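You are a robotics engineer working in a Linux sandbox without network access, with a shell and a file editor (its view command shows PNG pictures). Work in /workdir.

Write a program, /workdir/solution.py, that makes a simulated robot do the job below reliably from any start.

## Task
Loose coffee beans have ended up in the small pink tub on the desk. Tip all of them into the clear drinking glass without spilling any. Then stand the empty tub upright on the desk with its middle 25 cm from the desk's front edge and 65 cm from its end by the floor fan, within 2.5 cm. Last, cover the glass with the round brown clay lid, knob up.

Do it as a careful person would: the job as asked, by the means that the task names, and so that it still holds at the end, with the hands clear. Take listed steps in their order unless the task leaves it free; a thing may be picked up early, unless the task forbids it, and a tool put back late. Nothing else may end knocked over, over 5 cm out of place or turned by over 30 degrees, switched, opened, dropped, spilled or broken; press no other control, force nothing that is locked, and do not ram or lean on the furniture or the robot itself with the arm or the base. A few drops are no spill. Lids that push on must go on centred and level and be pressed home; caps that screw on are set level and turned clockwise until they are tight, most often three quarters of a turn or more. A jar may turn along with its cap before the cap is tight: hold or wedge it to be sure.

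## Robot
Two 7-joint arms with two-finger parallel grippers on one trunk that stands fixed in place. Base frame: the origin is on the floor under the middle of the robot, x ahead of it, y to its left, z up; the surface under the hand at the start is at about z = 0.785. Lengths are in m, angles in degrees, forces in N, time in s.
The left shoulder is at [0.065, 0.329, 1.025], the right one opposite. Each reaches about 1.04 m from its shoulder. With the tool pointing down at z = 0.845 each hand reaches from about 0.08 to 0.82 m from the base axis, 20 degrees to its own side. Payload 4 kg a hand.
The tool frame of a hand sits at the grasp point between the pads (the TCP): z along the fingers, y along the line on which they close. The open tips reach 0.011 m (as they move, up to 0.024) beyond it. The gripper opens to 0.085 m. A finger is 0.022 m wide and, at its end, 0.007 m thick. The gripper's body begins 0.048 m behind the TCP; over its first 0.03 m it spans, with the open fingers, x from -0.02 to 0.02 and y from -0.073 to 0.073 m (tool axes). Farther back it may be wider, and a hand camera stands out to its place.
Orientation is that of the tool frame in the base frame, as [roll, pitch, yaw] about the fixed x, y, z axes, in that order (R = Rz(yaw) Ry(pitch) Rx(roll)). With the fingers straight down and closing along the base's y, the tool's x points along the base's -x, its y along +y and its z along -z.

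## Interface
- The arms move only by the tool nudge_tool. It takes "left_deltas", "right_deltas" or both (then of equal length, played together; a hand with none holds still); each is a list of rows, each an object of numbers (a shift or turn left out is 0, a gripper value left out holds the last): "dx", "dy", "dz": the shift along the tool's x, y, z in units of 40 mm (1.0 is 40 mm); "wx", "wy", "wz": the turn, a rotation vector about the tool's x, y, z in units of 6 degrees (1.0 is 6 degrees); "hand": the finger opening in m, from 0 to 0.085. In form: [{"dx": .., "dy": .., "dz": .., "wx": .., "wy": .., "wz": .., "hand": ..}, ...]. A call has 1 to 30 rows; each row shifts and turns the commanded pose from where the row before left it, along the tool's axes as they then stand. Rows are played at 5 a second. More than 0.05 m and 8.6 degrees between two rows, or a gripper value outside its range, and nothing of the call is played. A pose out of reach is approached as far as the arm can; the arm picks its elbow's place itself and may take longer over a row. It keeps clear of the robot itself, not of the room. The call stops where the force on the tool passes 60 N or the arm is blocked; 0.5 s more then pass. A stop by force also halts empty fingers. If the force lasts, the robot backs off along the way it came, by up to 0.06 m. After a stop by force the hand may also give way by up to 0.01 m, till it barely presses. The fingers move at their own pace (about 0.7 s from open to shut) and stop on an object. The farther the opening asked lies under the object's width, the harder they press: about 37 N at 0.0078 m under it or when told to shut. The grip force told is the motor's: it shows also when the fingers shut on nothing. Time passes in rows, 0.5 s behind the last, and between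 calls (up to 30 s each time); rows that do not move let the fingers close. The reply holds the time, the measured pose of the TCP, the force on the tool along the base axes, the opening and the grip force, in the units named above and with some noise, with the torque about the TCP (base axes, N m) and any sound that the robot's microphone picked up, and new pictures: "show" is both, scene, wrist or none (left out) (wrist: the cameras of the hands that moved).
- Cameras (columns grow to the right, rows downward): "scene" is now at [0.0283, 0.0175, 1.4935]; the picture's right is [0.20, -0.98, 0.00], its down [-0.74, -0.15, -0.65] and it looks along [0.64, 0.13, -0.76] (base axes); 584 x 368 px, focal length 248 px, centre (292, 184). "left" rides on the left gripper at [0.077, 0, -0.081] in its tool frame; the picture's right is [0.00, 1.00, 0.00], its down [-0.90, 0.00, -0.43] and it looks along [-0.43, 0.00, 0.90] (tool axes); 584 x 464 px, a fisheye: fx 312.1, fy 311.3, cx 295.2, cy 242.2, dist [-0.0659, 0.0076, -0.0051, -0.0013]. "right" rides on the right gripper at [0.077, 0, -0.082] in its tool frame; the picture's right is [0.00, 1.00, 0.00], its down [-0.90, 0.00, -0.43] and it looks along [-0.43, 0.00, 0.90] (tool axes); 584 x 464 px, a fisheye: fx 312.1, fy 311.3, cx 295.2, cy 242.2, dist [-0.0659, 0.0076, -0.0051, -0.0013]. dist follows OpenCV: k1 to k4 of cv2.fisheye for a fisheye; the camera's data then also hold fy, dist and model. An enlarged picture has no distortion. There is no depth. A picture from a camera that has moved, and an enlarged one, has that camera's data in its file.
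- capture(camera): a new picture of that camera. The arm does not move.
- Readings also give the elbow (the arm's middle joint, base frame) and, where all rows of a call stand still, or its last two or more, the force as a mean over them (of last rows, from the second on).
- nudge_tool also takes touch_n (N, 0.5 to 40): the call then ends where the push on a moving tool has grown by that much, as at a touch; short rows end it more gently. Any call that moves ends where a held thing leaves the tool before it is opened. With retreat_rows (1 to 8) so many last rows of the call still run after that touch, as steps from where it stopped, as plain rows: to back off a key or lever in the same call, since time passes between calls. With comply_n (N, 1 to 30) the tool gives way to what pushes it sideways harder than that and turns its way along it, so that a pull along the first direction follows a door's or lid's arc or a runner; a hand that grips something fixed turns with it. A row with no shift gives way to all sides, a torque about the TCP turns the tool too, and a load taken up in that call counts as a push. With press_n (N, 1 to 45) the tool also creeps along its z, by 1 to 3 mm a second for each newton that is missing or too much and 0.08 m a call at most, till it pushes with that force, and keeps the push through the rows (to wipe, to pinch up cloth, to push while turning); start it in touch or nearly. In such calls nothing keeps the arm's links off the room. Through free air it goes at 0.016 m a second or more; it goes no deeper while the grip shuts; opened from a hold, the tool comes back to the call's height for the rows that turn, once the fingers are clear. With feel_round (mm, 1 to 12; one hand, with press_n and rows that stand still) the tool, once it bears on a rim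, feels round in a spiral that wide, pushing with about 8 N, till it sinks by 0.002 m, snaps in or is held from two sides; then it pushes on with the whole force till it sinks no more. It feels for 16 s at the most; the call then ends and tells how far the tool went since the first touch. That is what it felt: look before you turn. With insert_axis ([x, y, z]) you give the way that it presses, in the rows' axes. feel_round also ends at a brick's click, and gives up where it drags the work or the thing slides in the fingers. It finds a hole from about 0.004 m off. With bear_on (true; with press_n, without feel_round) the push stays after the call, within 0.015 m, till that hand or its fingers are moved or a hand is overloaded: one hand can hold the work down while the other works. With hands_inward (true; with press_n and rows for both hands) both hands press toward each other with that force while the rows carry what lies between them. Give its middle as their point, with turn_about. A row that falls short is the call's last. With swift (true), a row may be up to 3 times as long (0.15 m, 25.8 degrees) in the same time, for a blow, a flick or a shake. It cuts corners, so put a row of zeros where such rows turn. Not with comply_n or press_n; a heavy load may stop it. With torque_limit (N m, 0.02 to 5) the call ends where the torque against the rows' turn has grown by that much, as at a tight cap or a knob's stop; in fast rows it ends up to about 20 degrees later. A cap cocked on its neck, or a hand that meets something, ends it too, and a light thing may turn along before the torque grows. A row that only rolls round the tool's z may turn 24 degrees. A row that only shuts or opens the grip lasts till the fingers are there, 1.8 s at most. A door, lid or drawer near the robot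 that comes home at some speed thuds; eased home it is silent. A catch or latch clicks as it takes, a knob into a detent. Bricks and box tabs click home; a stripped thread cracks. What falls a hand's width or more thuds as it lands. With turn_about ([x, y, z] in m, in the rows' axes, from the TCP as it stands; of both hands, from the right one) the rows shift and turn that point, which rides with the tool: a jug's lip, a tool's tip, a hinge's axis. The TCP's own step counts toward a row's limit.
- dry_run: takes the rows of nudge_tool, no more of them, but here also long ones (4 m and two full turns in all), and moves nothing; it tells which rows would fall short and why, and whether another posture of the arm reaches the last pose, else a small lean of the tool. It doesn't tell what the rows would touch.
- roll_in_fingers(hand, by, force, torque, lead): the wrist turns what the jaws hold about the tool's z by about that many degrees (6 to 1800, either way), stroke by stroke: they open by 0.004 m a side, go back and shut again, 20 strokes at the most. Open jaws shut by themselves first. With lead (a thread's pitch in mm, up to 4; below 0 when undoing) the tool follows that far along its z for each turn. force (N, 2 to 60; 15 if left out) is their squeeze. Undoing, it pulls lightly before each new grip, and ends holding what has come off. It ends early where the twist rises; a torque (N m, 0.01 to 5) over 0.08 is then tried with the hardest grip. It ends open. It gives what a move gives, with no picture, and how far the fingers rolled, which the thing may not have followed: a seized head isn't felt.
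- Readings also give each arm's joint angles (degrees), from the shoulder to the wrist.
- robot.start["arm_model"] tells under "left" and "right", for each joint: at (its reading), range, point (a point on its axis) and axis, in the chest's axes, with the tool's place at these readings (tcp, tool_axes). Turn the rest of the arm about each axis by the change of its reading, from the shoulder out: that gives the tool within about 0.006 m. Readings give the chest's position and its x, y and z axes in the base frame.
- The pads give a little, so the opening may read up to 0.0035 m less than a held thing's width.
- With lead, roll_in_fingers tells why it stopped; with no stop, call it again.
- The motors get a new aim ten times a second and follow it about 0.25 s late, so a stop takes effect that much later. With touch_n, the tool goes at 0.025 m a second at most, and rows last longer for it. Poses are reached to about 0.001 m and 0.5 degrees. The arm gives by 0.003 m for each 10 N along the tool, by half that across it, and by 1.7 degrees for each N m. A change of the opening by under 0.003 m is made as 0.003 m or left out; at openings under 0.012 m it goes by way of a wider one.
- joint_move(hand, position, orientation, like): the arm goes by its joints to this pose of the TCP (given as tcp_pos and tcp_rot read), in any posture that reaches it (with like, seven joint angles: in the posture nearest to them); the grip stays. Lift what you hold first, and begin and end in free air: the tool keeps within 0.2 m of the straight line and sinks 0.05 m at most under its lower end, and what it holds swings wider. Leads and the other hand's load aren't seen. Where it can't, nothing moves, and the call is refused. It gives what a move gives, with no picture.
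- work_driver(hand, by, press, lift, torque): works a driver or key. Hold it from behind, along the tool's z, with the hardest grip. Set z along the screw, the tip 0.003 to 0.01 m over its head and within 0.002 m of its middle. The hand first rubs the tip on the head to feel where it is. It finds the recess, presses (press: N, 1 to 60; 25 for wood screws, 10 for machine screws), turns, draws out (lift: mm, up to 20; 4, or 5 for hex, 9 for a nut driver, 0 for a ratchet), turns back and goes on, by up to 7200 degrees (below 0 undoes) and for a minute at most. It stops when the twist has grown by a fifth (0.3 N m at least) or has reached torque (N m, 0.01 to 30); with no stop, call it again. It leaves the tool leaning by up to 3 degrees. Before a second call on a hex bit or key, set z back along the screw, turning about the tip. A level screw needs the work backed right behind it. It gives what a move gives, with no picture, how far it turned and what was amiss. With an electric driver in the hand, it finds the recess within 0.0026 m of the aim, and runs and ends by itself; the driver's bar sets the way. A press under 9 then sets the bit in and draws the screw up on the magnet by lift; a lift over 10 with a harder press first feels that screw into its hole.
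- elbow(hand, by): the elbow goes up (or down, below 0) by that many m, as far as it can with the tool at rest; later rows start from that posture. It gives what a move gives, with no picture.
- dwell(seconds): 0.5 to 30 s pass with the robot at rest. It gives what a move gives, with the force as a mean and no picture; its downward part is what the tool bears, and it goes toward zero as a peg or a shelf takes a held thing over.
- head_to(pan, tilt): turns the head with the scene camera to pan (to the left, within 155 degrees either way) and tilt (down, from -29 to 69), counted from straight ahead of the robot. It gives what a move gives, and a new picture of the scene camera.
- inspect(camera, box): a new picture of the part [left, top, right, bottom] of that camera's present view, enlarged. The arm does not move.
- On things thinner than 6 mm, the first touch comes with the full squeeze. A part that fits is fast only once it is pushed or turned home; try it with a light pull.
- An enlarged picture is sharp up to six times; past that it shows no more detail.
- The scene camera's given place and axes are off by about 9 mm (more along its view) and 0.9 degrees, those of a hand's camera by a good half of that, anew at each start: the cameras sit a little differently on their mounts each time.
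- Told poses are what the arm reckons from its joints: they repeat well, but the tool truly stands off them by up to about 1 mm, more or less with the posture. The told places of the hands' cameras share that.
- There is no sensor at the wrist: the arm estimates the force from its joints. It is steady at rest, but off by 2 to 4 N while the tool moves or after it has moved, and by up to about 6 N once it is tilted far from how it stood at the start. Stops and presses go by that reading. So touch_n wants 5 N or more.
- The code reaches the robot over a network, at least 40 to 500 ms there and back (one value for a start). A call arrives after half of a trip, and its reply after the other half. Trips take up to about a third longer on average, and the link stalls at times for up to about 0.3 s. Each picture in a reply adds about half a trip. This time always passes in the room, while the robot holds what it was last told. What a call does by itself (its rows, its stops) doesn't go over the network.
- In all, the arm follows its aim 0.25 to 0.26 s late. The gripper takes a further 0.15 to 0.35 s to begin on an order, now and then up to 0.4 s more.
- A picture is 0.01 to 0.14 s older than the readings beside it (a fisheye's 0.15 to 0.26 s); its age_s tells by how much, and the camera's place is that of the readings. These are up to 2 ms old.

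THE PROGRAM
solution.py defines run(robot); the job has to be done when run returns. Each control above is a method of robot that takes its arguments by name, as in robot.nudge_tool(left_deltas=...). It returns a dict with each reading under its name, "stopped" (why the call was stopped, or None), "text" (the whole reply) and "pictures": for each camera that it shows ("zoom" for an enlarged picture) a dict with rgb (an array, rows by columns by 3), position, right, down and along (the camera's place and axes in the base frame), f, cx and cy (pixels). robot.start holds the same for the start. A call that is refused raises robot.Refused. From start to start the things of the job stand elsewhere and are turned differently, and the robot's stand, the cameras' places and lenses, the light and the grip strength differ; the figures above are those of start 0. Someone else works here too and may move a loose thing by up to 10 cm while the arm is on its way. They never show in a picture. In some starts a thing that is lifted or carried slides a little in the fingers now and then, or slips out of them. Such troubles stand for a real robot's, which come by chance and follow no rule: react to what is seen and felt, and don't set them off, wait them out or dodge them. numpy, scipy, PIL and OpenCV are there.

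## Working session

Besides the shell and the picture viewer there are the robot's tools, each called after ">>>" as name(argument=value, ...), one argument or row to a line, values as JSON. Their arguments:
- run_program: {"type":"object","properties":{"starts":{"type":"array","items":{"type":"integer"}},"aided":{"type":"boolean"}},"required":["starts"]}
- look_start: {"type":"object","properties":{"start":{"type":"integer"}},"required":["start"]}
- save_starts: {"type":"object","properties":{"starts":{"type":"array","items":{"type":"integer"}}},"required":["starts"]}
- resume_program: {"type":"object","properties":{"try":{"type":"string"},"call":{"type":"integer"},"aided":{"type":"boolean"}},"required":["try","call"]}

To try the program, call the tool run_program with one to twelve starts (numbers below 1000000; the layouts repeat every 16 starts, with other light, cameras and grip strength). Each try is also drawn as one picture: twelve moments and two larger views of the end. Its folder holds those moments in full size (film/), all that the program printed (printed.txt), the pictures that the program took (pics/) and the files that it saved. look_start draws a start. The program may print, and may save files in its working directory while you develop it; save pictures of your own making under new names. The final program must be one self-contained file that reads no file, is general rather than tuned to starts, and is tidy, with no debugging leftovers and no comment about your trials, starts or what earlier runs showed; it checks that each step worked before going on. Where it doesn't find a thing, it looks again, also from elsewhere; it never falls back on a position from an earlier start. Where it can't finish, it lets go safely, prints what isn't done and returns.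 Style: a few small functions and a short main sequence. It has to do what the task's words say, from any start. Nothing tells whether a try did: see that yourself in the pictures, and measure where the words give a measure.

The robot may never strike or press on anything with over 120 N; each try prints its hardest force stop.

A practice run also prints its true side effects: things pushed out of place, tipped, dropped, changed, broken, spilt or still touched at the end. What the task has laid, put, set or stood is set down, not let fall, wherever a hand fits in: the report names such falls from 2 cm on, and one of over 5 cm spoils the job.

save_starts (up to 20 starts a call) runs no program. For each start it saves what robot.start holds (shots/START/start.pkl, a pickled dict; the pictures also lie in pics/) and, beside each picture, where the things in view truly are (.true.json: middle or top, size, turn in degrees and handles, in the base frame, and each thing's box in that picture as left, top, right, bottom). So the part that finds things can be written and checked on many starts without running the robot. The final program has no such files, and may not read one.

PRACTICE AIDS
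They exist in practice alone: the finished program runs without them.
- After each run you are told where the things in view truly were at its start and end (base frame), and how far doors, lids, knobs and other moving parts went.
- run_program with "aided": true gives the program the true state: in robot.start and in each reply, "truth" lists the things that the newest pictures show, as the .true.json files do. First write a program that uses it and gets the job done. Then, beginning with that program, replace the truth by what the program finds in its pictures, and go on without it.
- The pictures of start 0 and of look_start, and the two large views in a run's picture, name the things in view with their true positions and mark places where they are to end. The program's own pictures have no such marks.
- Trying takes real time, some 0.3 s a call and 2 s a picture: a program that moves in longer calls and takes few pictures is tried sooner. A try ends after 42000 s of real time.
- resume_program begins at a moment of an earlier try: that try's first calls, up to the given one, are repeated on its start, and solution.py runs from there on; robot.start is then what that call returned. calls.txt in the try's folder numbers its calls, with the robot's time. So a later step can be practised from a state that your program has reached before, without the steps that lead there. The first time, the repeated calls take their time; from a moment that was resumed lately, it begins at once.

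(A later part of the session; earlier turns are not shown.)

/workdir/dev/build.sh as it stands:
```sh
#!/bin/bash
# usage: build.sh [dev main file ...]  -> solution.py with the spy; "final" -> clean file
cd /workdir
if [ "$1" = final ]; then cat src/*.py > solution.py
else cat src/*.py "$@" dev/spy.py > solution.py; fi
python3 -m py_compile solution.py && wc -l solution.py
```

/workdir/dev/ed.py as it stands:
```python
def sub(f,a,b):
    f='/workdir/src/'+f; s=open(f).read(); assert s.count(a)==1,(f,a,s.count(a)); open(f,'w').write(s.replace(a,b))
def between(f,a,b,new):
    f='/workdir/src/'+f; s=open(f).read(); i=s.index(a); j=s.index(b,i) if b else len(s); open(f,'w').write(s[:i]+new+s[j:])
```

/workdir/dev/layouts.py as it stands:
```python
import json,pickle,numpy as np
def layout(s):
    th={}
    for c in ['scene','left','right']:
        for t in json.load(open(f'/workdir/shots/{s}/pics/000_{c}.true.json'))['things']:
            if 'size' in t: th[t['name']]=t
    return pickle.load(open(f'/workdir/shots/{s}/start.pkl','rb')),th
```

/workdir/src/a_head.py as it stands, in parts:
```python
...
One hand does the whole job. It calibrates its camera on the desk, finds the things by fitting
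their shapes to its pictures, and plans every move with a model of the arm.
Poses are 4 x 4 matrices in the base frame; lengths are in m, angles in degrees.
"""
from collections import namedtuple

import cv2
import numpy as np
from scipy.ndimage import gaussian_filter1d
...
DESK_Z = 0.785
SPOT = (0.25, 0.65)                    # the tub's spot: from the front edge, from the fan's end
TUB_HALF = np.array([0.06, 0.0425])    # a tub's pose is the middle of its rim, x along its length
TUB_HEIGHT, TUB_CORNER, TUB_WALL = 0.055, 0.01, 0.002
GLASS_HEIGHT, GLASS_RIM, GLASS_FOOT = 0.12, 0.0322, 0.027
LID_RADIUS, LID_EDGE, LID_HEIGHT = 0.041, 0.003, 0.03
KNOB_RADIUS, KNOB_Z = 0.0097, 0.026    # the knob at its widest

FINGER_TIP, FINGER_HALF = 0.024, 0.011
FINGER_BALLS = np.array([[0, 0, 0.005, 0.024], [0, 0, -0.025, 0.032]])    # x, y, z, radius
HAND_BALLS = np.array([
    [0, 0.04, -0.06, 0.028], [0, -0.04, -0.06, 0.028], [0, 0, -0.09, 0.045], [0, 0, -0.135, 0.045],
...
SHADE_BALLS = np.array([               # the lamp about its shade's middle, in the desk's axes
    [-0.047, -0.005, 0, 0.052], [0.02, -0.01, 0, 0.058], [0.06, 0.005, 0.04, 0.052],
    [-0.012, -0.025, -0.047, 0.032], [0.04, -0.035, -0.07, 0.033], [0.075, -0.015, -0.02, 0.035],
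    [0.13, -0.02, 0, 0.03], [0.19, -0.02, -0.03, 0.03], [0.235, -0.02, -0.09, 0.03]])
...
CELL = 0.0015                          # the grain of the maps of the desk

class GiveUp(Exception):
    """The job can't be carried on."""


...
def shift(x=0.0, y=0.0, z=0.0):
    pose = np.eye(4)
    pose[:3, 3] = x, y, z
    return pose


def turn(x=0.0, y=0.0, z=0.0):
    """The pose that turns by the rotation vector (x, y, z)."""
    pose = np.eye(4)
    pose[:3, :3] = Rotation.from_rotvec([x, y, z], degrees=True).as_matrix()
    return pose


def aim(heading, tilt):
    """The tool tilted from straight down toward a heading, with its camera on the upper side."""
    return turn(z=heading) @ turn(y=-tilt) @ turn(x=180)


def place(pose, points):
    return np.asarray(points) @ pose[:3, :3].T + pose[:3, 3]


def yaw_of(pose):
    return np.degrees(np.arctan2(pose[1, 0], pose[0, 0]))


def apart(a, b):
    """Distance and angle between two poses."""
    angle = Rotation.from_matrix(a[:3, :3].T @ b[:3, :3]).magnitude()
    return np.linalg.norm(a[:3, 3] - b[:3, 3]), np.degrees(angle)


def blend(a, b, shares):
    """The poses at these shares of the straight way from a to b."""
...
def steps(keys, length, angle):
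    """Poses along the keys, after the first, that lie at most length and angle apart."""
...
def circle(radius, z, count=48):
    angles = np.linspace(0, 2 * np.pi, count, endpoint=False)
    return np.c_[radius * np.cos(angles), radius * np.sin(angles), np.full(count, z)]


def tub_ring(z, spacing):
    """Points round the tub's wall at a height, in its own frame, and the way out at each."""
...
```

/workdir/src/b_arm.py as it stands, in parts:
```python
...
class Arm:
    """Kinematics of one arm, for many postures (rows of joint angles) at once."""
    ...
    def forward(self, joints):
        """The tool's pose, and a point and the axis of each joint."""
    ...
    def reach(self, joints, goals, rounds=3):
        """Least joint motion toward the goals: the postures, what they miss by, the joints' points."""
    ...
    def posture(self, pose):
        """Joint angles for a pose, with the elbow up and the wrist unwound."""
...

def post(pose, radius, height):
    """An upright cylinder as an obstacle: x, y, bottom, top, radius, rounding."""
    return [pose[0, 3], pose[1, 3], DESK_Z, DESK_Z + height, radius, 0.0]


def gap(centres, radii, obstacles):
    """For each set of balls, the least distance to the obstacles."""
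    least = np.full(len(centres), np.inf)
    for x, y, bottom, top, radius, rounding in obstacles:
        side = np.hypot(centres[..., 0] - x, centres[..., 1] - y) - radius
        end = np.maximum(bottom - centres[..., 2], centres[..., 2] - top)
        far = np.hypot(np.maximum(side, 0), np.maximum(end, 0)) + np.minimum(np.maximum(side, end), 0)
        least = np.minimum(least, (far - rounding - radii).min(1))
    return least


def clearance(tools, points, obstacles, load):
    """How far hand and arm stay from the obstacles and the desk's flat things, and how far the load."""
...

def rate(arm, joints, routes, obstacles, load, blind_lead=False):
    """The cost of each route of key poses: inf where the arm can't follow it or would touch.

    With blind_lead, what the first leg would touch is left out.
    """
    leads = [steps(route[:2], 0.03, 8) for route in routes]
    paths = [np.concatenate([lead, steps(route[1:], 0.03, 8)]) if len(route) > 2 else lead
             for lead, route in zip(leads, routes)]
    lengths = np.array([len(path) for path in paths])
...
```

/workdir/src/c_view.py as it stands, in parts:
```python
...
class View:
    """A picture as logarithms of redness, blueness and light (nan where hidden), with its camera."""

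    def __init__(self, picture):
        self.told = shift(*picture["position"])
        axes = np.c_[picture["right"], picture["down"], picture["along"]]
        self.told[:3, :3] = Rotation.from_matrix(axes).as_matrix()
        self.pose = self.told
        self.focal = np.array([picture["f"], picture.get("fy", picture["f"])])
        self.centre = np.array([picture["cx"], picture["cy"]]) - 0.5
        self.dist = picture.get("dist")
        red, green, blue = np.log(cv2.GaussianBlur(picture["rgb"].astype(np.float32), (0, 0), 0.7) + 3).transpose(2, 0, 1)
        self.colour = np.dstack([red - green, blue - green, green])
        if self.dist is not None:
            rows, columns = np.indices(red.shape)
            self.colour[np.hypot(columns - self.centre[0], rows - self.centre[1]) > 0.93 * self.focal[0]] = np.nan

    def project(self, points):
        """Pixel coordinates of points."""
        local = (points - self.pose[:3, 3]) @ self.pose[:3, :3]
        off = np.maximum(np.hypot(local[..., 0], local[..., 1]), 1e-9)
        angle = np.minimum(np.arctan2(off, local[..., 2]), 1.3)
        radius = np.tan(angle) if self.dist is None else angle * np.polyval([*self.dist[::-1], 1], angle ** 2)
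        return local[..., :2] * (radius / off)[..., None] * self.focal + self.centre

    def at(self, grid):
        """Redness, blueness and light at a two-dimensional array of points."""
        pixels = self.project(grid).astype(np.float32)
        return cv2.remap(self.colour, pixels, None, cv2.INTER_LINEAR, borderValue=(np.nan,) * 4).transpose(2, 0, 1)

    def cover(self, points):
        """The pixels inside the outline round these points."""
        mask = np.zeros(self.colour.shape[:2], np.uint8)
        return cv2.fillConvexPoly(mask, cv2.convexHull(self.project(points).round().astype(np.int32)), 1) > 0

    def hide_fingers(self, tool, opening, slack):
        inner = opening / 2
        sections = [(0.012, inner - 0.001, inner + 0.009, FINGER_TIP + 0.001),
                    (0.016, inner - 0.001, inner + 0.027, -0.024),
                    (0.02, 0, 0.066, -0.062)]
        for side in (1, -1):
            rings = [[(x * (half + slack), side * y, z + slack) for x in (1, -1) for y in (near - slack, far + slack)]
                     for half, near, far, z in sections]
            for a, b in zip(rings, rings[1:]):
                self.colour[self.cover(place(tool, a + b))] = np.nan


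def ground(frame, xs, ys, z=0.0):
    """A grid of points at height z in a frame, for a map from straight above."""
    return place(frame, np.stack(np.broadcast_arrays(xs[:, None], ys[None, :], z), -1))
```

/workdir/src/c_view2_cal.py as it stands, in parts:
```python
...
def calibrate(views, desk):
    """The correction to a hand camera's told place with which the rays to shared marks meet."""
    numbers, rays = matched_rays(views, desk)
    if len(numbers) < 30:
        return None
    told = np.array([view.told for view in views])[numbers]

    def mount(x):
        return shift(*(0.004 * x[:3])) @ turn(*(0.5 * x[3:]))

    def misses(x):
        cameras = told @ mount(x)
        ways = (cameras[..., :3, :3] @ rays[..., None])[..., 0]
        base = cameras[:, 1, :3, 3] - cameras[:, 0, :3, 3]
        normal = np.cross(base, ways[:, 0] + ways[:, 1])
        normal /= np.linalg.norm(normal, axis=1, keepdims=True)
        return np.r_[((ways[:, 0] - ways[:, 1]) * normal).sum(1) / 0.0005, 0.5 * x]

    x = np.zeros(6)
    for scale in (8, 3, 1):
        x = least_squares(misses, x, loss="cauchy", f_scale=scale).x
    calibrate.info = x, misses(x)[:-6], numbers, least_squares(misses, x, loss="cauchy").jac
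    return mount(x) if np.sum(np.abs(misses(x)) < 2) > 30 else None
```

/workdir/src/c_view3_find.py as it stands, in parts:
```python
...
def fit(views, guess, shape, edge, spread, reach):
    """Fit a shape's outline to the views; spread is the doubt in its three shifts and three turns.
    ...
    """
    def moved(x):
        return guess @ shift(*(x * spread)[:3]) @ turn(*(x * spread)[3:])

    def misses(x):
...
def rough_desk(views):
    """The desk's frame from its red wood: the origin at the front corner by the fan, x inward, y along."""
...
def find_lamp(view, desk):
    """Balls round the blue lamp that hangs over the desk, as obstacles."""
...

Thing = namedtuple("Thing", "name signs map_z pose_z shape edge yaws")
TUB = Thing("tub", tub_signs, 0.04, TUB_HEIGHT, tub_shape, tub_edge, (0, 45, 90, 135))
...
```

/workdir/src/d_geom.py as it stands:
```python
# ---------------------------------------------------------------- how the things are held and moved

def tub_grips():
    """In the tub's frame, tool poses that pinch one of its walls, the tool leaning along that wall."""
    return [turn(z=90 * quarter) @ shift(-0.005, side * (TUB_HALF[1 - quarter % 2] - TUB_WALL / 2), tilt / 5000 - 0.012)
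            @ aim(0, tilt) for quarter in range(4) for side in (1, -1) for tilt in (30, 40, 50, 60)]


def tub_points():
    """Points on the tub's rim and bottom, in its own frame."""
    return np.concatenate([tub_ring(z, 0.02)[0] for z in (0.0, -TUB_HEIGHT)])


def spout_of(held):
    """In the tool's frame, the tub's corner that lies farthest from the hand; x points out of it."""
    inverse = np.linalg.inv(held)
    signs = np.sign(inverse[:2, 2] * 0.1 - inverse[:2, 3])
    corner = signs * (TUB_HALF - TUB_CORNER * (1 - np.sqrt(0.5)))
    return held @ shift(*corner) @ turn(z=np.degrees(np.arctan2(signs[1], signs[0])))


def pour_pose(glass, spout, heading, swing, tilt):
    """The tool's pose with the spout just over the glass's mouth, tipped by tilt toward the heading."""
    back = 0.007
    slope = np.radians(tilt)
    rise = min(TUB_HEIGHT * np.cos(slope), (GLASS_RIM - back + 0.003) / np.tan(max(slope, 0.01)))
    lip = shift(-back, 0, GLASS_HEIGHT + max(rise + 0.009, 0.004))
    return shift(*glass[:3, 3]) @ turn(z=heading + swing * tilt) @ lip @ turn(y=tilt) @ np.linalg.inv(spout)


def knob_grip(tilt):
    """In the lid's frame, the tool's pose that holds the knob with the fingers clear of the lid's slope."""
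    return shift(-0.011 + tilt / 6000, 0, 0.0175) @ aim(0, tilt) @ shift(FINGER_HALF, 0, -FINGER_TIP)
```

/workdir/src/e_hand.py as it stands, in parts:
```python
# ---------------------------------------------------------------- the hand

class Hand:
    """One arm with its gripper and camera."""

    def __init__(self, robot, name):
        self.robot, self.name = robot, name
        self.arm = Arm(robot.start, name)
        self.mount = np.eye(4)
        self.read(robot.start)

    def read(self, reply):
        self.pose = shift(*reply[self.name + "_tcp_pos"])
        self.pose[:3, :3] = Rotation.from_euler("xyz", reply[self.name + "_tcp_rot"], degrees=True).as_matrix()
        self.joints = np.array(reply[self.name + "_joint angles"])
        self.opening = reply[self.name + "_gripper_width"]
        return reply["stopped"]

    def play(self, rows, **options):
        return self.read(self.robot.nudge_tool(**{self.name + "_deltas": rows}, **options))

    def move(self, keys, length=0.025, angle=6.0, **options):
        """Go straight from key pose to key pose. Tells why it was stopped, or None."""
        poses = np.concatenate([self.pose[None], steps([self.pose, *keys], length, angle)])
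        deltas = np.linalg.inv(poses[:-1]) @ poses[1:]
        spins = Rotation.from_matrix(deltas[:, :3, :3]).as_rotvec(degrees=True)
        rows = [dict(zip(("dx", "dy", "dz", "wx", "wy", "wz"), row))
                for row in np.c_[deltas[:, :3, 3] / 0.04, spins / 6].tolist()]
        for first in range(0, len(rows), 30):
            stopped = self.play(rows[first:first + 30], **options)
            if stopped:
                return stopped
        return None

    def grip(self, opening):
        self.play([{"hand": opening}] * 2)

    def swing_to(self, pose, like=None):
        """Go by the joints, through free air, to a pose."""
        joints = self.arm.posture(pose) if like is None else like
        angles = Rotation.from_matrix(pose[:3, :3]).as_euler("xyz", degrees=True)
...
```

```bash
cd /workdir; python3 - <<'E'
exec(open('/workdir/dev/ed.py').read())
sub('a_head.py','''class GiveUp(Exception):
    """The job can't be carried on."""
''','''class Setback(Exception):
    """A step went otherwise than planned and has to be tried anew."""
''')
sub('a_head.py','''FINGER_TIP, FINGER_HALF = 0.024, 0.011
''','''FINGER_TIP, FINGER_HALF = 0.024, 0.011
OPEN = 0.04                            # the opening of the fingers whenever they hold nothing
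''')
sub('a_head.py','''def yaw_of(pose):''','''def inverse(pose):
    return np.linalg.inv(pose)


def yaw_of(pose):''')
between('b_arm.py','def post(','def gap(','''def post(pose, radius, height):
    """An upright cylinder on the desk as an obstacle: x, y, bottom, top, radius, rounding."""
    return [pose[0, 3], pose[1, 3], DESK_Z, DESK_Z + height, radius, 0.0]


''')
between('b_arm.py','def rate(',None,'''def rate(arm, joints, ways, tasks, obstacles, load, blind=False):
    """The cost of each way with the task that follows it, and the posture at its end.

    It is inf where the arm can't follow or would touch; if blind, what the way would touch is left out.
    """
    leads = [steps(way + task[:1], 0.03, 8) for way, task in zip(ways, tasks)]
    paths = [np.concatenate([lead, steps(task, 0.03, 8)]) if len(task) > 1 else lead
             for lead, task in zip(leads, tasks)]
    lengths, arrivals = np.array([len(path) for path in paths]), np.array([len(lead) - 1 for lead in leads])
    joints = np.tile(np.array(joints, float), (len(tasks), 1))
    at_first = clearance(ways[0][0][None], arm.forward(joints[:1])[1], obstacles, load)
    need_arm, need_load = min(0.01, at_first[0][0] - 0.001), min(0.002, at_first[1][0] - 0.001)
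    costs = np.zeros(len(tasks))
    for step in range(lengths.max()):
        live = np.flatnonzero((step < lengths) & np.isfinite(costs))
        if not len(live):
            break
        tools = np.array([paths[i][step] for i in live])
        after, miss, points = arm.reach(joints[live], tools)
        free_arm, free_load = clearance(tools, points, obstacles, load)
        on_way = step < arrivals[live]
        watched = ~(on_way & blind)
        spare = np.minimum(after - arm.limits[:, 0], arm.limits[:, 1] - after).min(1)
        cost = (np.linalg.norm(after - joints[live], axis=1) / 60
                + 3 * np.maximum(0, 1 - spare / 25) ** 2
                + np.maximum(0, 1 - (points[:, 3, 2] - arm.shoulder[2]) / 0.15) ** 2
                + watched * 4 * np.maximum(0, 1 - free_arm / 0.05) ** 2
                + watched * on_way * 4 * np.maximum(0, 1 - free_load / 0.03) ** 2)
        fails = (miss > 0.003) | (spare < 4) | watched & ((free_arm < need_arm) | (free_load < need_load))
        costs[live] += np.where(fails, np.inf, cost)
        joints[live] = after
    return costs, joints


def detour(start, end, random):
    """Two random key poses between start and end, none of them lower than both."""
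    keys = blend(start, end, np.sort(random.uniform(0, 1, 2)))
    keys[:, :3, 3] += random.normal(0, random.uniform(0.02, 0.15), (2, 3))
    keys[:, 2, 3] = np.maximum(keys[:, 2, 3], min(start[2, 3], end[2, 3]))
    return list(keys)


def plan(arm, joints, start, tasks, obstacles, load=None, prices=0.0):
    """The cheapest task (a list of key poses): its number and the keys that lead to its first pose."""
    prices = prices + np.zeros(len(tasks))
    costs = prices + rate(arm, joints, [[start]] * len(tasks), tasks, obstacles, load, blind=True)[0]
    ranked = [i for i in np.argsort(costs) if np.isfinite(costs[i])]
    random = np.random.default_rng(0)
    for best, tries in ((4, 30), (12, 80)) if ranked else ():
        numbers = np.repeat(ranked[:best], tries)
        ways = [[start] + (detour(start, tasks[i][0], random) if k % tries else []) for k, i in enumerate(numbers)]
        costs = prices[numbers] + rate(arm, joints, ways, [tasks[i] for i in numbers], obstacles, load)[0]
        if np.isfinite(costs.min()):
            number = numbers[costs.argmin()]
            return number, ways[costs.argmin()][1:] + tasks[number][:1]
    raise Setback("there is no free way for the arm")


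''')
open('/workdir/src/d_geom.py','w').write('''# ---------------------------------------------------------------- how the things are held and moved

def tub_grips():
    """In the tub's frame, tool poses that pinch one of its walls, the tool leaning along that wall."""
    return [turn(z=90 * quarter) @ shift(-0.005, side * (TUB_HALF[1 - quarter % 2] - TUB_WALL / 2), tilt / 5000 - 0.012)
            @ aim(0, tilt) for quarter in range(4) for side in (1, -1) for tilt in (30, 40, 50, 60)]


def knob_grip(heading, tilt):
    """In the lid's frame, the tool's pose that holds the knob with the fingertips just off the lid's slope."""
    return (turn(z=heading) @ shift(tilt / 6000 - 0.011, 0, -0.0085) @ aim(0, tilt)
            @ shift(FINGER_HALF, 0, -FINGER_TIP))


def spout_of(held):
    """In the tool's frame, the tub's corner that lies farthest from the hand; x points out of it."""
    tool = inverse(held)
    signs = np.sign(0.1 * tool[:2, 2] - tool[:2, 3])
    corner = signs * (TUB_HALF - TUB_CORNER * (1 - np.sqrt(0.5)))
    return held @ shift(*corner) @ turn(z=np.degrees(np.arctan2(signs[1], signs[0])))


def pour_poses(glass, held, heading, swing, tilts, back=SPOUT_BACK):
    """The tool's poses with the spout just over the glass's mouth, tipped toward a heading.

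    The tub swings round the glass while it is tipped, so that the arm can follow.
    """
    poses, tool = [], inverse(spout_of(held))
    for tilt in tilts:
        slope = np.radians(max(tilt, 1))
        rise = min(TUB_HEIGHT * np.cos(slope), (GLASS_RIM - SPOUT_BACK + 0.003) / np.tan(slope))
        lip = shift(-back, 0, GLASS_HEIGHT + max(rise + 0.009, 0.004))
        poses.append(shift(*glass[:3, 3]) @ turn(z=heading + swing * min(tilt / 90, 1)) @ lip @ turn(y=tilt) @ tool)
    return poses


def pours(glass, held):
    """Ways to pour: their headings and swings, and their key poses, from where the glass is still in sight."""
    side = np.sign(inverse(spout_of(held))[1, 2])
    styles = [(heading, side * swing) for heading in range(-180, 180, 15) for swing in (20, -20, -60, -100, -140)]
    return styles, [pour_poses(glass, held, *style, [0], back=0.11)
                    + pour_poses(glass, held, *style, np.linspace(0, LAST_TILT, 10)) for style in styles]


''')
sub('a_head.py','''
FINGER_TIP, FINGER_HALF''','''SPOUT_BACK = 0.007                     # how far short of the glass's middle the spout stays
LAST_TILT = 135

FINGER_TIP, FINGER_HALF''')
E
cat > dev/plantest.py <<'E'
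import sys,time
sys.path.insert(0,'/workdir/dev')
from layouts import layout
exec(''.join(open(f'/workdir/src/{n}.py').read() for n in ['a_head','b_arm','d_geom']))
TP=np.concatenate([tub_ring(z,.02)[0] for z in (0,-TUB_HEIGHT)])
def table(s,jit,seed):
    st,th=layout(s); rs=np.random.default_rng(seed)
    D=th['near desk']; desk=shift(*D['centre'][:2],DESK_Z)@turn(z=D['yaw'])@shift(-.3525,-.635)
    J=lambda:shift(*rs.uniform(-jit,jit,2))
    tub=J()@shift(*th['clip tub']['centre'][:2],.84)@turn(z=D['yaw']); glass=J()@shift(*th['drinking glass']['centre'][:2],DESK_Z); lid=J()@shift(*th['teapot lid']['centre'][:2],DESK_Z)
    name='right' if s==1 else 'left'; arm=Arm(st,name)
    lamp=[[*p[:2],p[2],p[2],0,r] for p,r in zip(place(desk@shift(.375,.72,.35),SHADE_BALLS[:,:3]),SHADE_BALLS[:,3])]+[[0,0,0,1.6,.08,0]]
    obs=lamp+[post(glass,.034,.12),post(lid,.041,.03)]
    T=desk@shift(.09,.8,.33)@aim(-15,30); q0=arm.posture(T)
    grips=[tub@g for g in tub_grips()]; t0=time.time()
    c,Q=rate(arm,q0,[[T]]*len(grips),[[g@shift(z=-.07),g,shift(z=.03)@g] for g in grips],obs,None,True)
    out=f"{s} glass {(np.linalg.inv(desk)@glass)[:2,3].round(2)} tub {(np.linalg.inv(desk)@tub)[:2,3].round(2)} "
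    for i in np.argsort(c)[:min(6,np.isfinite(c).sum())]:
        g=grips[i]; held=inverse(g)@tub; styles,tasks=pours(glass,held)
        cc,_=rate(arm,Q[i],[[shift(z=.03)@g]]*len(tasks),tasks,obs,place(held,TP),True)
        out+=f' q{i//8}s{i//4%2}t{i%4}:{c[i]:.0f}+'+(f'{cc.min():.0f}/{np.isfinite(cc).sum()}({styles[cc.argmin()][0]},{styles[cc.argmin()][1]:.0f})' if np.isfinite(cc.min()) else 'X')
    print(out,f'{time.time()-t0:.0f}s',flush=True)
for s in map(int,sys.argv[3:] or range(16)): table(s,float(sys.argv[1]),s+int(sys.argv[2]))
E
python3 dev/plantest.py 0 0
```

```text
0 glass [0.23 0.84] tub [0.41 0.8 ]  q0s1t2:7+7/12(-15,100) q0s0t0:7+8/8(-90,-20) 1s
1 glass [0.12 0.72] tub [0.33 0.63]  q0s1t0:2+8/5(-30,140) q0s0t1:4+6/7(-75,-20) q0s1t1:4+8/5(-45,140) q1s0t0:5+14/2(30,-140) q1s1t1:6+19/1(90,20) q0s0t0:6+6/9(-75,-20) 2s
2 glass [0.21 0.86] tub [0.51 0.71]  q0s0t3:6+7/10(-75,-20) 0s
3 glass [0.17 0.82] tub [0.37 0.85]  q0s0t0:1+6/19(-75,-20) q0s0t1:2+5/12(-75,-20) q0s1t0:3+6/18(90,20) q0s0t2:5+5/11(-75,-20) q0s1t1:8+6/16(45,60) 2s
4 glass [0.12 0.66] tub [0.48 0.84]  q0s0t1:2+6/9(-105,-20) q0s0t2:2+6/7(-90,-20) q0s1t3:2+10/8(-30,100) q0s0t3:2+6/8(-90,-20) q0s0t0:2+7/12(-105,-20) q0s1t2:3+7/7(-45,100) 2s
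5 glass [0.15 0.89] tub [0.41 0.87]  q0s0t0:2+16/2(105,-140) q3s1t0:2+13/3(30,140) q3s1t1:3+16/3(30,140) q3s1t2:4+X q3s0t0:4+10/4(-15,-20) q0s1t0:4+8/4(0,140) 2s
6 glass [0.07 0.82] tub [0.37 0.61]  q0s1t0:2+9/9(-60,140) q0s1t1:2+9/8(-60,140) q0s0t2:2+9/2(-75,-140) q0s1t2:3+X q0s0t3:3+7/6(-90,-140) q0s1t3:3+X 2s
7 glass [0.06 0.67] tub [0.47 0.65]  q0s1t3:3+X q0s1t2:7+9/8(-60,100) q0s0t3:8+29/1(-90,-140) 1s
8 glass [0.06 0.86] tub [0.35 0.77]  q0s0t1:1+14/1(75,-140) q0s0t2:2+X q0s1t2:2+17/2(-45,100) q0s1t1:2+8/6(-30,100) q0s1t3:2+X q0s0t0:2+10/2(75,-140) 2s
9 glass [0.06 0.87] tub [0.39 0.69]  q0s0t2:2+X q0s1t3:2+X q0s0t3:2+X q0s1t2:2+13/6(-30,100) q0s1t1:8+8/9(-45,140) q0s0t1:8+9/2(75,-140) 2s
10 glass [0.15 0.87] tub [0.46 0.7 ]  q0s0t3:3+8/8(-75,-20) q0s1t3:5+25/4(-30,100) q0s0t2:10+7/8(-75,-20) 1s
11 glass [0.14 0.86] tub [0.44 0.88]  q0s1t1:1+7/7(-15,100) q0s0t1:1+6/10(-75,-20) q0s0t0:2+7/14(-75,-20) q0s1t2:2+7/9(-15,100) q0s0t2:2+6/11(-75,-20) q0s0t3:3+6/7(-75,-20) 2s
12 glass [0.21 0.87] tub [0.43 0.7 ]  q0s0t3:2+6/9(-60,-20) q0s1t3:3+6/12(60,20) q0s0t2:5+6/19(-60,-20) q0s1t2:6+5/20(75,20) 2s
13 glass [0.05 0.74] tub [0.51 0.89]  q0s1t2:2+7/8(-45,100) q0s0t1:2+9/3(-120,20) q0s0t2:2+12/1(-90,-20) q0s1t3:2+6/14(-45,100) q0s0t3:3+X q0s1t1:3+7/8(-60,140) 3s
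14 glass [0.23 0.84] tub [0.37 0.64]  q0s1t1:2+6/14(45,60) q0s1t2:2+6/14(75,20) q0s0t3:2+9/6(-60,-140) q0s0t2:2+6/11(-75,-20) q0s1t3:3+8/4(45,60) q0s1t0:3+7/12(45,60) 2s
15 glass [0.05 0.78] tub [0.41 0.89]  q0s1t1:1+7/7(-30,100) q0s0t0:1+10/5(-120,20) q0s0t1:1+10/2(-120,20) q0s1t0:1+8/7(-45,140) q0s1t2:2+6/8(-30,100) q0s0t2:2+15/2(-90,-20) 3s
```

```bash
cd /workdir; python3 - <<'E'
exec(open('/workdir/dev/ed.py').read())
between('c_view3_find.py','Thing = namedtuple',None,'''class Thing:
    """A loose thing: how it looks, how much room it takes, and where it is thought to stand."""

    def __init__(self, name, signs, map_z, pose_z, shape, edge, body, posts):
        self.name, self.signs, self.map_z, self.pose_z = name, signs, map_z, pose_z
        self.shape, self.edge, self.body, self.posts = shape, edge, body, posts
        self.pose = None

    def obstacles(self):
        return [post(self.pose @ shift(x), radius, height) for x, radius, height in self.posts]

    def find(self, view, desk, floor=0.0):
        """Its pose, standing at this height over the desk, and how well it is seen (0 for not at all)."""
        xs, ys = np.arange(-0.05, 0.7, CELL), np.arange(-0.05, 1.3, CELL)
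        if self.pose is not None:
            x, y, _ = place(inverse(desk), self.pose[:3, 3])
            xs, ys = xs[np.abs(xs - x) < 0.22], ys[np.abs(ys - y) < 0.22]
        signs = self.signs(*view.at(ground(desk, xs, ys, floor + self.map_z)))
        peaks = np.argwhere((signs == cv2.dilate(signs, np.ones((41, 41), np.uint8))) & (signs > 0.25))
        turns = self.name == "tub"
        best, score = None, 0.0
        for row, column in sorted(peaks.tolist(), key=lambda peak: -signs[tuple(peak)])[:2]:
            for yaw in (0, 45, 90, 135) if turns else (0,):
                guess = desk @ shift(xs[row], ys[column], floor + self.pose_z) @ turn(z=yaw)
                pose, fits, in_sight = fit([view], guess, self.shape, self.edge,
                                           [0.02, 0.02, 0, 0, 0, 20 * turns], 0.02 if turns else 0.006)
                if fits > 0.68 and in_sight > 0.45 and fits * in_sight * signs[row, column] > score:
                    best, score = pose, fits * in_sight * signs[row, column]
        return best, score


def loose_things():
    tub = Thing("tub", tub_signs, 0.04, TUB_HEIGHT, tub_shape, tub_edge,
                np.concatenate([tub_ring(z, 0.02)[0] for z in (0.0, -TUB_HEIGHT)]),
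                [(x, 0.052, TUB_HEIGHT) for x in (-0.024, 0.024)])
    glass = Thing("glass", glass_signs, GLASS_HEIGHT, 0.0, glass_shape, glass_edge,
                  circle(GLASS_RIM, GLASS_HEIGHT), [(0, GLASS_RIM + 0.002, GLASS_HEIGHT)])
    lid = Thing("lid", lid_signs, 0.002, KNOB_Z, lid_shape, lid_edge,
                np.concatenate([circle(LID_RADIUS, -KNOB_Z, 24), circle(KNOB_RADIUS, 0.004, 6)]),
                [(0, LID_RADIUS, 0.03)])
    return tub, glass, lid


''')
sub('c_view3_find.py','''    def moved(x):
        return guess @ shift(*(x * spread)[:3]) @ turn(*(x * spread)[3:])
''','''    def moved(x):
        return guess @ shift(*(x * spread)[:3]) @ turn(*(x * spread)[3:])
''')
sub('a_head.py','from collections import namedtuple\n\n','')
open('/workdir/src/e_hand.py','w').write('''# ---------------------------------------------------------------- the hand

class Hand:
    """One arm with its gripper and camera."""

    def __init__(self, robot, name):
        self.robot, self.name = robot, name
        self.arm = Arm(robot.start, name)
        self.read(robot.start)

    def read(self, reply):
        self.pose = shift(*reply[self.name + "_tcp_pos"])
        self.pose[:3, :3] = Rotation.from_euler("xyz", reply[self.name + "_tcp_rot"], degrees=True).as_matrix()
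        self.joints = np.array(reply[self.name + "_joint angles"])
        self.opening = reply[self.name + "_gripper_width"]
        return reply

    def play(self, rows, **options):
        return self.read(self.robot.nudge_tool(**{self.name + "_deltas": rows}, **options))

    def feel(self, keys, length=0.025, angle=6.0, **options):
        """Go straight from key pose to key pose. Tells why it was stopped, or None."""
        poses = np.concatenate([self.pose[None], steps([self.pose, *keys], length, angle)])
        deltas = inverse(poses[:-1]) @ poses[1:]
        spins = Rotation.from_matrix(deltas[:, :3, :3]).as_rotvec(degrees=True)
        rows = [dict(zip(("dx", "dy", "dz", "wx", "wy", "wz"), row))
                for row in np.c_[deltas[:, :3, 3] / 0.04, spins / 6].tolist()]
        for first in range(0, len(rows), 30):
            stopped = self.play(rows[first:first + 30], **options)["stopped"]
            if stopped:
                return stopped
        return None

    def move(self, keys, **options):
        """Like feel, but it has to arrive."""
        stopped = self.feel(keys, **options)
        far, turned = apart(self.pose, keys[-1])
        if stopped or far > 0.008 or turned > 3:
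            raise Setback(f"the hand did not arrive ({stopped or 'it fell short'})")

    def grip(self, opening):
        self.play([{"hand": opening}] * 2)

    def swing_to(self, pose, like=None):
        """Go by the joints, through free air, to a pose."""
        joints = self.arm.posture(pose) if like is None else like
        angles = Rotation.from_matrix(pose[:3, :3]).as_euler("xyz", degrees=True)
        self.read(self.robot.joint_move(hand=self.name, position=pose[:3, 3].tolist(),
                                        orientation=angles.tolist(), like=joints.tolist()))

    def look(self):
        """A view from the hand at rest."""
        return View(self.play([{"dx": 0.0}], show="wrist")["pictures"][self.name], self.pose, self.opening)


''')
between('c_view.py','    def __init__(self, picture):','    def project','''    def __init__(self, picture, tool=None, opening=0.0):
        self.pose = shift(*picture["position"])
        axes = np.c_[picture["right"], picture["down"], picture["along"]]
        self.pose[:3, :3] = Rotation.from_matrix(axes).as_matrix()
        self.tool, self.opening = tool, opening
        self.focal = np.array([picture["f"], picture.get("fy", picture["f"])])
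        self.centre = np.array([picture["cx"], picture["cy"]]) - 0.5
        self.dist = picture.get("dist")
        smooth = cv2.GaussianBlur(picture["rgb"].astype(np.float32), (0, 0), 0.7)
        red, green, blue = np.log(smooth + 3).transpose(2, 0, 1)
        self.colour = np.dstack([red - green, blue - green, green])
        if self.dist is not None:
            rows, columns = np.indices(red.shape)
            self.colour[np.hypot(columns - self.centre[0], rows - self.centre[1]) > 0.93 * self.focal[0]] = np.nan

    def corrected(self, mount=np.eye(4), wood=(0, 0), slack=0.001):
        """A copy with the camera's true place, colours counted from the wood's, and the fingers hidden."""
        view = copy.copy(self)
        view.pose, view.colour = self.pose @ mount, self.colour - np.float32([*wood, 0])
        inner = self.opening / 2
        sections = [(0.012, inner - 0.001, inner + 0.009, FINGER_TIP + 0.001),
                    (0.016, inner - 0.001, inner + 0.027, -0.024),
                    (0.02, 0, 0.066, -0.062)]
        for side in (1, -1):
            rings = [[(x * (half + slack), side * y, z + slack) for x in (1, -1) for y in (near - slack, far + slack)]
                     for half, near, far, z in sections]
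            for a, b in zip(rings, rings[1:]):
                view.colour[view.cover(place(self.tool, a + b))] = np.nan
        return view

''')
between('c_view.py','\n    def hide_fingers','\n\ndef ground','')
sub('a_head.py','import cv2\n','import copy\n\nimport cv2\n')
sub('c_view2_cal.py','view.told for','view.pose for')
s=open('/workdir/src/c_view3_find.py').read().replace('np.linalg.inv(','inverse('); open('/workdir/src/c_view3_find.py','w').write(s)
s=open('/workdir/src/c_view2_cal.py').read().replace('np.linalg.inv(','inverse('); open('/workdir/src/c_view2_cal.py','w').write(s)
E
cat > src/f_job.py <<'E'
# ---------------------------------------------------------------- what is known, and moves that use it

class Job:
    """The working hand, what it holds and what it knows of the desk."""

    def __init__(self, robot):
        hands = [Hand(robot, name) for name in ("left", "right")]
        pictures = robot.start["pictures"]
        self.desk = rough_desk([View(pictures["scene"])] + [
            View(pictures[hand.name], hand.pose, hand.opening).corrected(slack=0.006) for hand in hands])
        spot = place(self.desk, [*SPOT, 0])
        self.hand, self.idle = sorted(hands, key=lambda hand: np.linalg.norm(hand.arm.shoulder - spot))
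        self.tub, self.glass, self.lid = self.things = loose_things()
        self.load, self.held = None, None        # the thing in the hand, and its pose in the tool's frame
        self.mount, self.wood = np.eye(4), (0, 0)
        self.fixed = [[0, 0, 0, 1.6, 0.08, 0]]   # the robot's own trunk
        self.random = np.random.default_rng(0)

    def obstacles(self, but=None):
        standing = [thing for thing in self.things if thing not in (self.load, but) and thing.pose is not None]
        return self.fixed + [part for thing in standing for part in thing.obstacles()]

    def go(self, tasks, prices=0.0, but=None):
        """Choose a task and go to its first pose. The way keeps off all things, the task may touch one."""
        hand, load = self.hand, self.load and place(self.held, self.load.body)
        number, way = plan(hand.arm, hand.joints, hand.pose, tasks, self.obstacles(), self.obstacles(but), load, prices)
        hand.move(way)
        return number

    def look(self):
        """Take a picture and follow the things in it. Gives the standing things that it shows."""
        self.view = self.hand.look().corrected(self.mount, self.wood)
        view = copy.deepcopy(self.view)
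        if self.load:
            self.follow_load()
            view.colour[view.cover(place(self.hand.pose @ self.held, self.load.body * 1.05))] = np.nan
        found = {thing: thing.find(view, self.desk)[0] for thing in self.things if thing is not self.load}
        for thing, pose in found.items():
            thing.pose = thing.pose if pose is None else pose
        return [thing for thing, pose in found.items() if pose is not None]

    def follow_load(self):
        """See how the load lies in the fingers now. It can slide and turn between the pads."""
        thing, tool = self.load, self.hand.pose
        pads = tool @ shift(z=0.01)
        inside = inverse(pads) @ tool @ self.held
        best = 0.0
        for sag in (0, 10, -10, 22, -22):
            pose, fits, _ = fit([self.view], pads @ turn(y=sag) @ inside, thing.shape, thing.edge,
                                [0.005, 0.005, 0.003, 2, 4, 2], 0.01)
            if fits > best:
                best, held = fits, inverse(tool) @ pose
            if fits > 0.8:
                break
        if best < 0.6:
            raise Setback(f"the {thing.name} is not in the fingers as it should be")
        self.held = held

    def search(self, thing):
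        """Look for a standing thing, from ever new places, till it is seen."""
        for _ in range(8):
            near = thing.pose[:3, 3] if thing.pose is not None else place(self.desk, [0.25, self.random.uniform(0.2, 1.1), 0])
            stance = shift(*-self.hand.pose[:3, 3]) @ self.hand.pose if self.load else aim(0, 30)
            forward = np.degrees(np.arctan2(stance[1, 2], stance[0, 2]))
            tasks = [[shift(*near[:2], DESK_Z) @ turn(z=heading) @ shift(*self.random.uniform([-0.25, -0.12, 0.2], [-0.05, 0.12, 0.3]))
                      @ turn(z=-forward) @ stance] for heading in self.random.uniform(-180, 180, 40)]
            self.go(tasks, self.random.uniform(0, 4, len(tasks)))
            if thing in self.look():
                return
        raise Setback(f"the {thing.name} is not to be seen")
E
cat src/c_view.py | sed -n 10,50p >/dev/null; echo
```

```text
(no output)
```

```bash
cd /workdir; python3 - <<'E'
exec(open('/workdir/dev/ed.py').read())
between('a_head.py','FINGER_BALLS =','HAND_BALLS','''FINGER_BALLS = np.array([              # in the tool's frame: x, y, z, radius
    [0, 0.018, 0.011, 0.015], [0, -0.018, 0.011, 0.015], [0, 0.022, -0.02, 0.022], [0, -0.022, -0.02, 0.022]])
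''')
sub('a_head.py','LAST_TILT = 135\n','LAST_TILT = 135\nSTAND_OFF, LIFT = 0.07, 0.03           # the straight way to a grip, and the first lift\n')
sub('b_arm.py','def rate(arm, joints, ways, tasks, obstacles, load, blind=False):','def rate(arm, joints, ways, tasks, obstacles, load, shunned=(), blind=False):')
sub('b_arm.py','''    It is inf where the arm can't follow or would touch; if blind, what the way would touch is left out.
''','''    It is inf where the arm can't follow or would touch. What is shunned is an obstacle to the way
    alone. If blind, what the way would touch is left out.
''')
sub('b_arm.py','arm.forward(joints[:1])[1], obstacles, load)','arm.forward(joints[:1])[1], [*obstacles, *shunned], load)')
sub('b_arm.py','''        free_arm, free_load = clearance(tools, points, obstacles, load)
        on_way = step < arrivals[live]
''','''        on_way = step < arrivals[live]
        free_arm, free_load = np.where(on_way, clearance(tools, points, [*obstacles, *shunned], load),
                                       clearance(tools, points, obstacles, load))
''')
sub('b_arm.py','def plan(arm, joints, start, tasks, obstacles, load=None, prices=0.0):','def plan(arm, joints, start, tasks, obstacles, load, shunned, prices):')
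sub('b_arm.py','[tasks[i] for i in numbers], obstacles, load)[0]','[tasks[i] for i in numbers], obstacles, load, shunned)[0]')
sub('f_job.py','''        number, way = plan(hand.arm, hand.joints, hand.pose, tasks, self.obstacles(), self.obstacles(but), load, prices)
''','''        shunned = but.obstacles() if but else []
        number, way = plan(hand.arm, hand.joints, hand.pose, tasks, self.obstacles(but), load, shunned, prices)
''')
sub('c_view3_find.py','''        self.pose = None

    def obstacles(self):
        return [post(self.pose @ shift(x), radius, height) for x, radius, height in self.posts]

    def find(self, view, desk, floor=0.0):
        """Its pose, standing at this height over the desk, and how well it is seen (0 for not at all)."""
''','''        self.pose, self.floor = None, 0.0        # the floor is the height over the desk at which it stands

    def obstacles(self):
        return [post(self.pose @ shift(x), radius, self.floor + height) for x, radius, height in self.posts]

    def find(self, view, desk):
        """Its pose and how well it is seen, or None and 0."""
''')
sub('c_view3_find.py','floor + self.map_z','self.floor + self.map_z')
sub('c_view3_find.py','''            for yaw in (0, 45, 90, 135) if turns else (0,):
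                guess = desk @ shift(xs[row], ys[column], floor + self.pose_z) @ turn(z=yaw)
''','''            for yaw in (0, 45, -45, 90) if turns else (0,):
                guess = desk @ shift(xs[row], ys[column], self.floor + self.pose_z) @ turn(z=last_yaw + yaw)
''')
sub('c_view3_find.py','''        if self.pose is not None:
            x, y, _ = place(inverse(desk), self.pose[:3, 3])
''','''        last_yaw = 0.0
        if self.pose is not None:
            last = inverse(desk) @ self.pose
            (x, y), last_yaw = last[:2, 3], yaw_of(last)
''')
s=open('/workdir/src/f_job.py').read().rstrip()+'\n\n\n'; open('/workdir/src/f_job.py','w').write(s)
s=open('/workdir/src/c_view.py').read().rstrip()+'\n\n\n'; open('/workdir/src/c_view.py','w').write(s)
E
cat > src/g_main.py <<'E'
def confirm(job, thing):
    """Look that a thing still stands where the plan has it."""
    planned = thing.pose
    if thing not in job.look():
        job.search(thing)
        raise Setback(f"the {thing.name} was not where it had been")
    far, turned = apart(planned, thing.pose)
    if far > 0.015 or turned > 8:
        raise Setback(f"the {thing.name} has been moved")


def grasps(thing, grips):
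    """For each grip, the keys that come up to it and lift."""
    return [[pose @ shift(z=-STAND_OFF), pose, shift(z=LIFT) @ pose] for pose in (thing.pose @ grip for grip in grips)]


def take(job, thing, grips, prices):
    """Pick a thing up with the cheapest of these grips."""
    hand = job.hand
    grip = grips[job.go(grasps(thing, grips), prices, but=thing)]
    confirm(job, thing)
    hand.move([thing.pose @ grip @ shift(z=-0.04)])
    hand.move([thing.pose @ grip], length=0.004, touch_n=10)
    hand.grip(0.0)
    job.load, job.held = thing, inverse(grip)
    hand.move([shift(z=LIFT) @ hand.pose], length=0.008)
    job.look()


def bring(job, places, prices=0.0, back=0.0, onto=None):
    """Carry the load to the cheapest of these places, stopping over it or short of it by back."""
    tasks = []
    for pose in places:
        tool = pose @ inverse(job.held)
        way = tool[:3, 2] + tool[:3, 0]
        short = -back * way[:2] / np.linalg.norm(way[:2])
        tasks.append([shift(*short, LIFT) @ tool, shift(z=LIFT) @ tool, tool, tool @ shift(z=-STAND_OFF)])
    return places[job.go(tasks, prices, but=onto)]


def set_down(job, pose):
    """Lower the load to its place till it touches, let go and draw back."""
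    hand, thing = job.hand, job.load
    goal = pose @ inverse(job.held)
    hand.move([shift(z=0.005) @ goal], length=0.008)
    if not hand.feel([shift(z=-0.01) @ goal], length=0.001, touch_n=5):
        hand.move([shift(z=LIFT) @ goal])
        raise Setback(f"the {thing.name} found nothing to stand on")
    hand.grip(OPEN)
    job.load, thing.pose, thing.floor = None, pose, pose[2, 3] - thing.pose_z - DESK_Z
    hand.move([hand.pose @ shift(z=-STAND_OFF)], length=0.012)


# ---------------------------------------------------------------- the steps of the job

def survey(job):
    """Look over the desk: calibrate the camera and find the desk's edges, the lamp and the things."""
    hand, desk = job.hand, job.desk
    side = np.sign(hand.arm.shoulder[1])
    job.idle.swing_to(shift(0.25, -0.55 * side, 1.2) @ aim(180, 0), job.idle.joints)
    hand.grip(OPEN)
    raw = []
    for x, y, z, heading, tilt in ((0.09, 0.42, 0.33, -15, 30), (0.09, 0.42, 0.33, 40, 30),
                                   (0.08, 0.65 - 0.1 * side, 0.45, 14 * side, 70),
                                   (0.09, 0.8, 0.33, 20, 30), (0.09, 0.8, 0.33, -35, 30)):
        hand.swing_to(desk @ shift(x, y, z) @ aim(heading, tilt))
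        raw.append(hand.look())
    job.mount = calibrate([view.corrected(slack=0.006) for view in raw], desk)
    bare = ground(desk, np.arange(0.02, 0.3, 0.01), np.arange(0.1, 0.9, 0.01))
    job.wood = np.nanmedian([view.corrected(job.mount).at(bare)[:2] for view in raw], (0, 2, 3))
    views = [view.corrected(job.mount, job.wood) for view in raw]
    job.desk, fits, _ = fit(views, desk, desk_shape, desk_edge, [0.05, 0.05, 0, 0, 0, 3], 0.04)
    if fits < 0.5:
        raise Setback("the desk's edges are not to be seen")
    job.fixed += find_lamp(views[2], job.desk)
    for thing in job.things:
        thing.pose = max((thing.find(view, job.desk) for view in views), key=lambda found: found[1])[0]
    for thing in job.things:
        if thing.pose is None:
            job.search(thing)


def pouring_prices(job, grips):
    """For each of the handiest grips on the tub, what the best pour with it costs."""
    hand, tasks, obstacles = job.hand, grasps(job.tub, grips), job.obstacles(job.tub)
    costs, postures = rate(hand.arm, hand.joints, [[hand.pose]] * len(tasks), tasks, obstacles, None, blind=True)
    prices = np.full(len(grips), np.inf)
    for i in np.argsort(costs)[:min(10, np.isfinite(costs).sum())]:
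        held = inverse(grips[i])
        ways = pours(job.glass.pose, held)[1]
        pour_costs = rate(hand.arm, postures[i], [tasks[i][-1:]] * len(ways), ways, obstacles,
                          place(held, job.tub.body), blind=True)[0]
        prices[i] = np.minimum(np.sort(pour_costs)[:3], pour_costs.min() + 15).mean()
    return prices


def tip_beans(job):
    hand, glass = job.hand, job.glass
    if not job.load:
        take(job, job.tub, tub_grips(), pouring_prices(job, tub_grips()))
    styles, tasks = pours(glass.pose, job.held)
    style = styles[job.go(tasks)]
    confirm(job, glass)
    trail = []
    try:
        for first, last, pace in ((0, 45, 4.0), (45, 70, 2.0), (70, 95, 1.5), (95, 115, 1.5), (115, LAST_TILT, 1.5)):
            keys = pour_poses(glass.pose, job.held, *style, np.linspace(first, last, 5))
            hand.move(keys, length=0.015, angle=pace)
            trail += keys
            job.look()
    finally:
        if trail:
            hand.move(trail[::-1])


def stand_tub(job):
    spot = job.desk @ shift(*SPOT, TUB_HEIGHT)
    if not job.load:
        take(job, job.tub, tub_grips(), 0.0)
    yaws = np.arange(-180, 180, 15)
    pose = bring(job, [spot @ turn(z=yaw) for yaw in yaws], np.abs(np.sin(np.radians(yaws))))
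    job.look()
    set_down(job, pose)
    confirm(job, job.tub)


def cover_glass(job):
    glass, lid = job.glass, job.lid
    if not job.load:
        grips = [(heading, tilt) for heading in range(-180, 180, 15) for tilt in (12, 22, 32)]
        take(job, lid, [knob_grip(*grip) for grip in grips], np.array([tilt / 10 for _, tilt in grips]))
    planned = glass.pose
    pose = bring(job, [planned @ shift(z=GLASS_HEIGHT + KNOB_Z) @ turn(z=yaw) for yaw in range(-180, 180, 15)],
                 back=0.09, onto=glass)
    confirm(job, glass)
    pose = glass.pose @ inverse(planned) @ pose
    job.hand.move([shift(z=0.02) @ pose @ inverse(job.held)])
    job.look()
    set_down(job, pose)
    confirm(job, lid)


def run(robot):
    job = Job(robot)
    for step in (survey, tip_beans, stand_tub, cover_glass):
        for _ in range(4):
            try:
                step(job)
                break
            except Setback as setback:
                print(setback)
        else:
            return
E
cat > dev/spy.py <<'E'

# ---- development harness
import pickle as _pk, traceback as _tb, time as _time
np.set_printoptions(suppress=True,linewidth=200,legacy='1.25')
class Spy:
    def __init__(s,robot):
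        s._r=robot; s.start=robot.start; s.Refused=robot.Refused; s.log=[('start',{},robot.start)]; s.truth={}; s.looks=[]
        s.note(robot.start)
    def note(s,r):
        s.fresh={t['name']:t for t in r.get('truth',[]) or []}; s.truth.update(s.fresh)
        s.last=r
    def __getattr__(s,n):
        f=getattr(s._r,n)
        def g(**k):
            r=f(**k); s.log.append((n,k,r)); s.note(r)
            if r.get('stopped') and 'touch' not in r['stopped']: print('call',len(s.log)-1,n,'STOP',r['stopped'])
            snd=[l for l in r['text'].split('\n') if 'sound' in l or 'heard' in l]
            if snd: print('call',len(s.log)-1,snd)
            return r
        return g
_NAMES={'tub':'clip tub','glass':'drinking glass','lid':'teapot lid'}
_MID={'tub':-0.0275,'glass':0.06,'lid':0.015-0.026}
def _report(job,tag,seen):
    o=f'{len(SPY.log)-1:3d} t{SPY.last["t"]:.0f} {tag}:'
    for th in job.things:
        P=job.hand.pose@job.held if th is job.load else th.pose
        if th is not job.load and th not in seen: continue
        if P is None: o+=f' {th.name} none'; continue
        c=place(P,[0,0,_MID[th.name]]); t=SPY.truth.get(_NAMES[th.name])
        o+=f' {th.name}{"*" if th is job.load else ""}'
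        if t and 'centre' in t: o+='e'+str(((c-t['centre'])*1000).round().astype(int).tolist()).replace(' ','')
        else: o+=str((place(inverse(job.desk),c)*1000).round().astype(int).tolist()).replace(' ','')
        if th is job.load:
            o+=f' tilt {np.degrees(np.arccos(min(P[2,2],1))):.0f}'+(f'/{t.get("tilt")}' if t else '')+f' fit {getattr(job,"dbg",0):.2f} w{job.hand.opening*1000:.0f}'
    print(o)
_look=Job.look
def _look2(job,*a,**k):
    before=dict(call=len(SPY.log),mount=job.mount,wood=job.wood,desk=job.desk,held=job.held,load=job.load and job.load.name,poses={t.name:(t.pose,t.floor) for t in job.things},name=job.hand.name)
    SPY.looks.append(before)
    seen=_look(job,*a,**k); _report(job,sys._getframe(1).f_code.co_name,seen)
    before['after']=dict(held=job.held,poses={t.name:t.pose for t in seen})
    return seen
Job.look=_look2
_survey=survey
def survey(job):
    _survey(job); _report(job,'survey '+job.hand.name+f' spot {place(job.desk,[*SPOT,0])[:2].round(4)}',job.things)
import sys
_run=run
def run(robot):
    global SPY
    SPY=Spy(robot)
    try: _run(SPY)
    finally: _pk.dump(SPY.log,open('log.pkl','wb')); _pk.dump(SPY.looks,open('looks.pkl','wb'))
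E
python3 - <<'E'
exec(open('/workdir/dev/ed.py').read())
sub('f_job.py','        if best < 0.6:','        self.dbg = best\n        if best < 0.6:')
E
dev/build.sh
```

```text
978 solution.py
```

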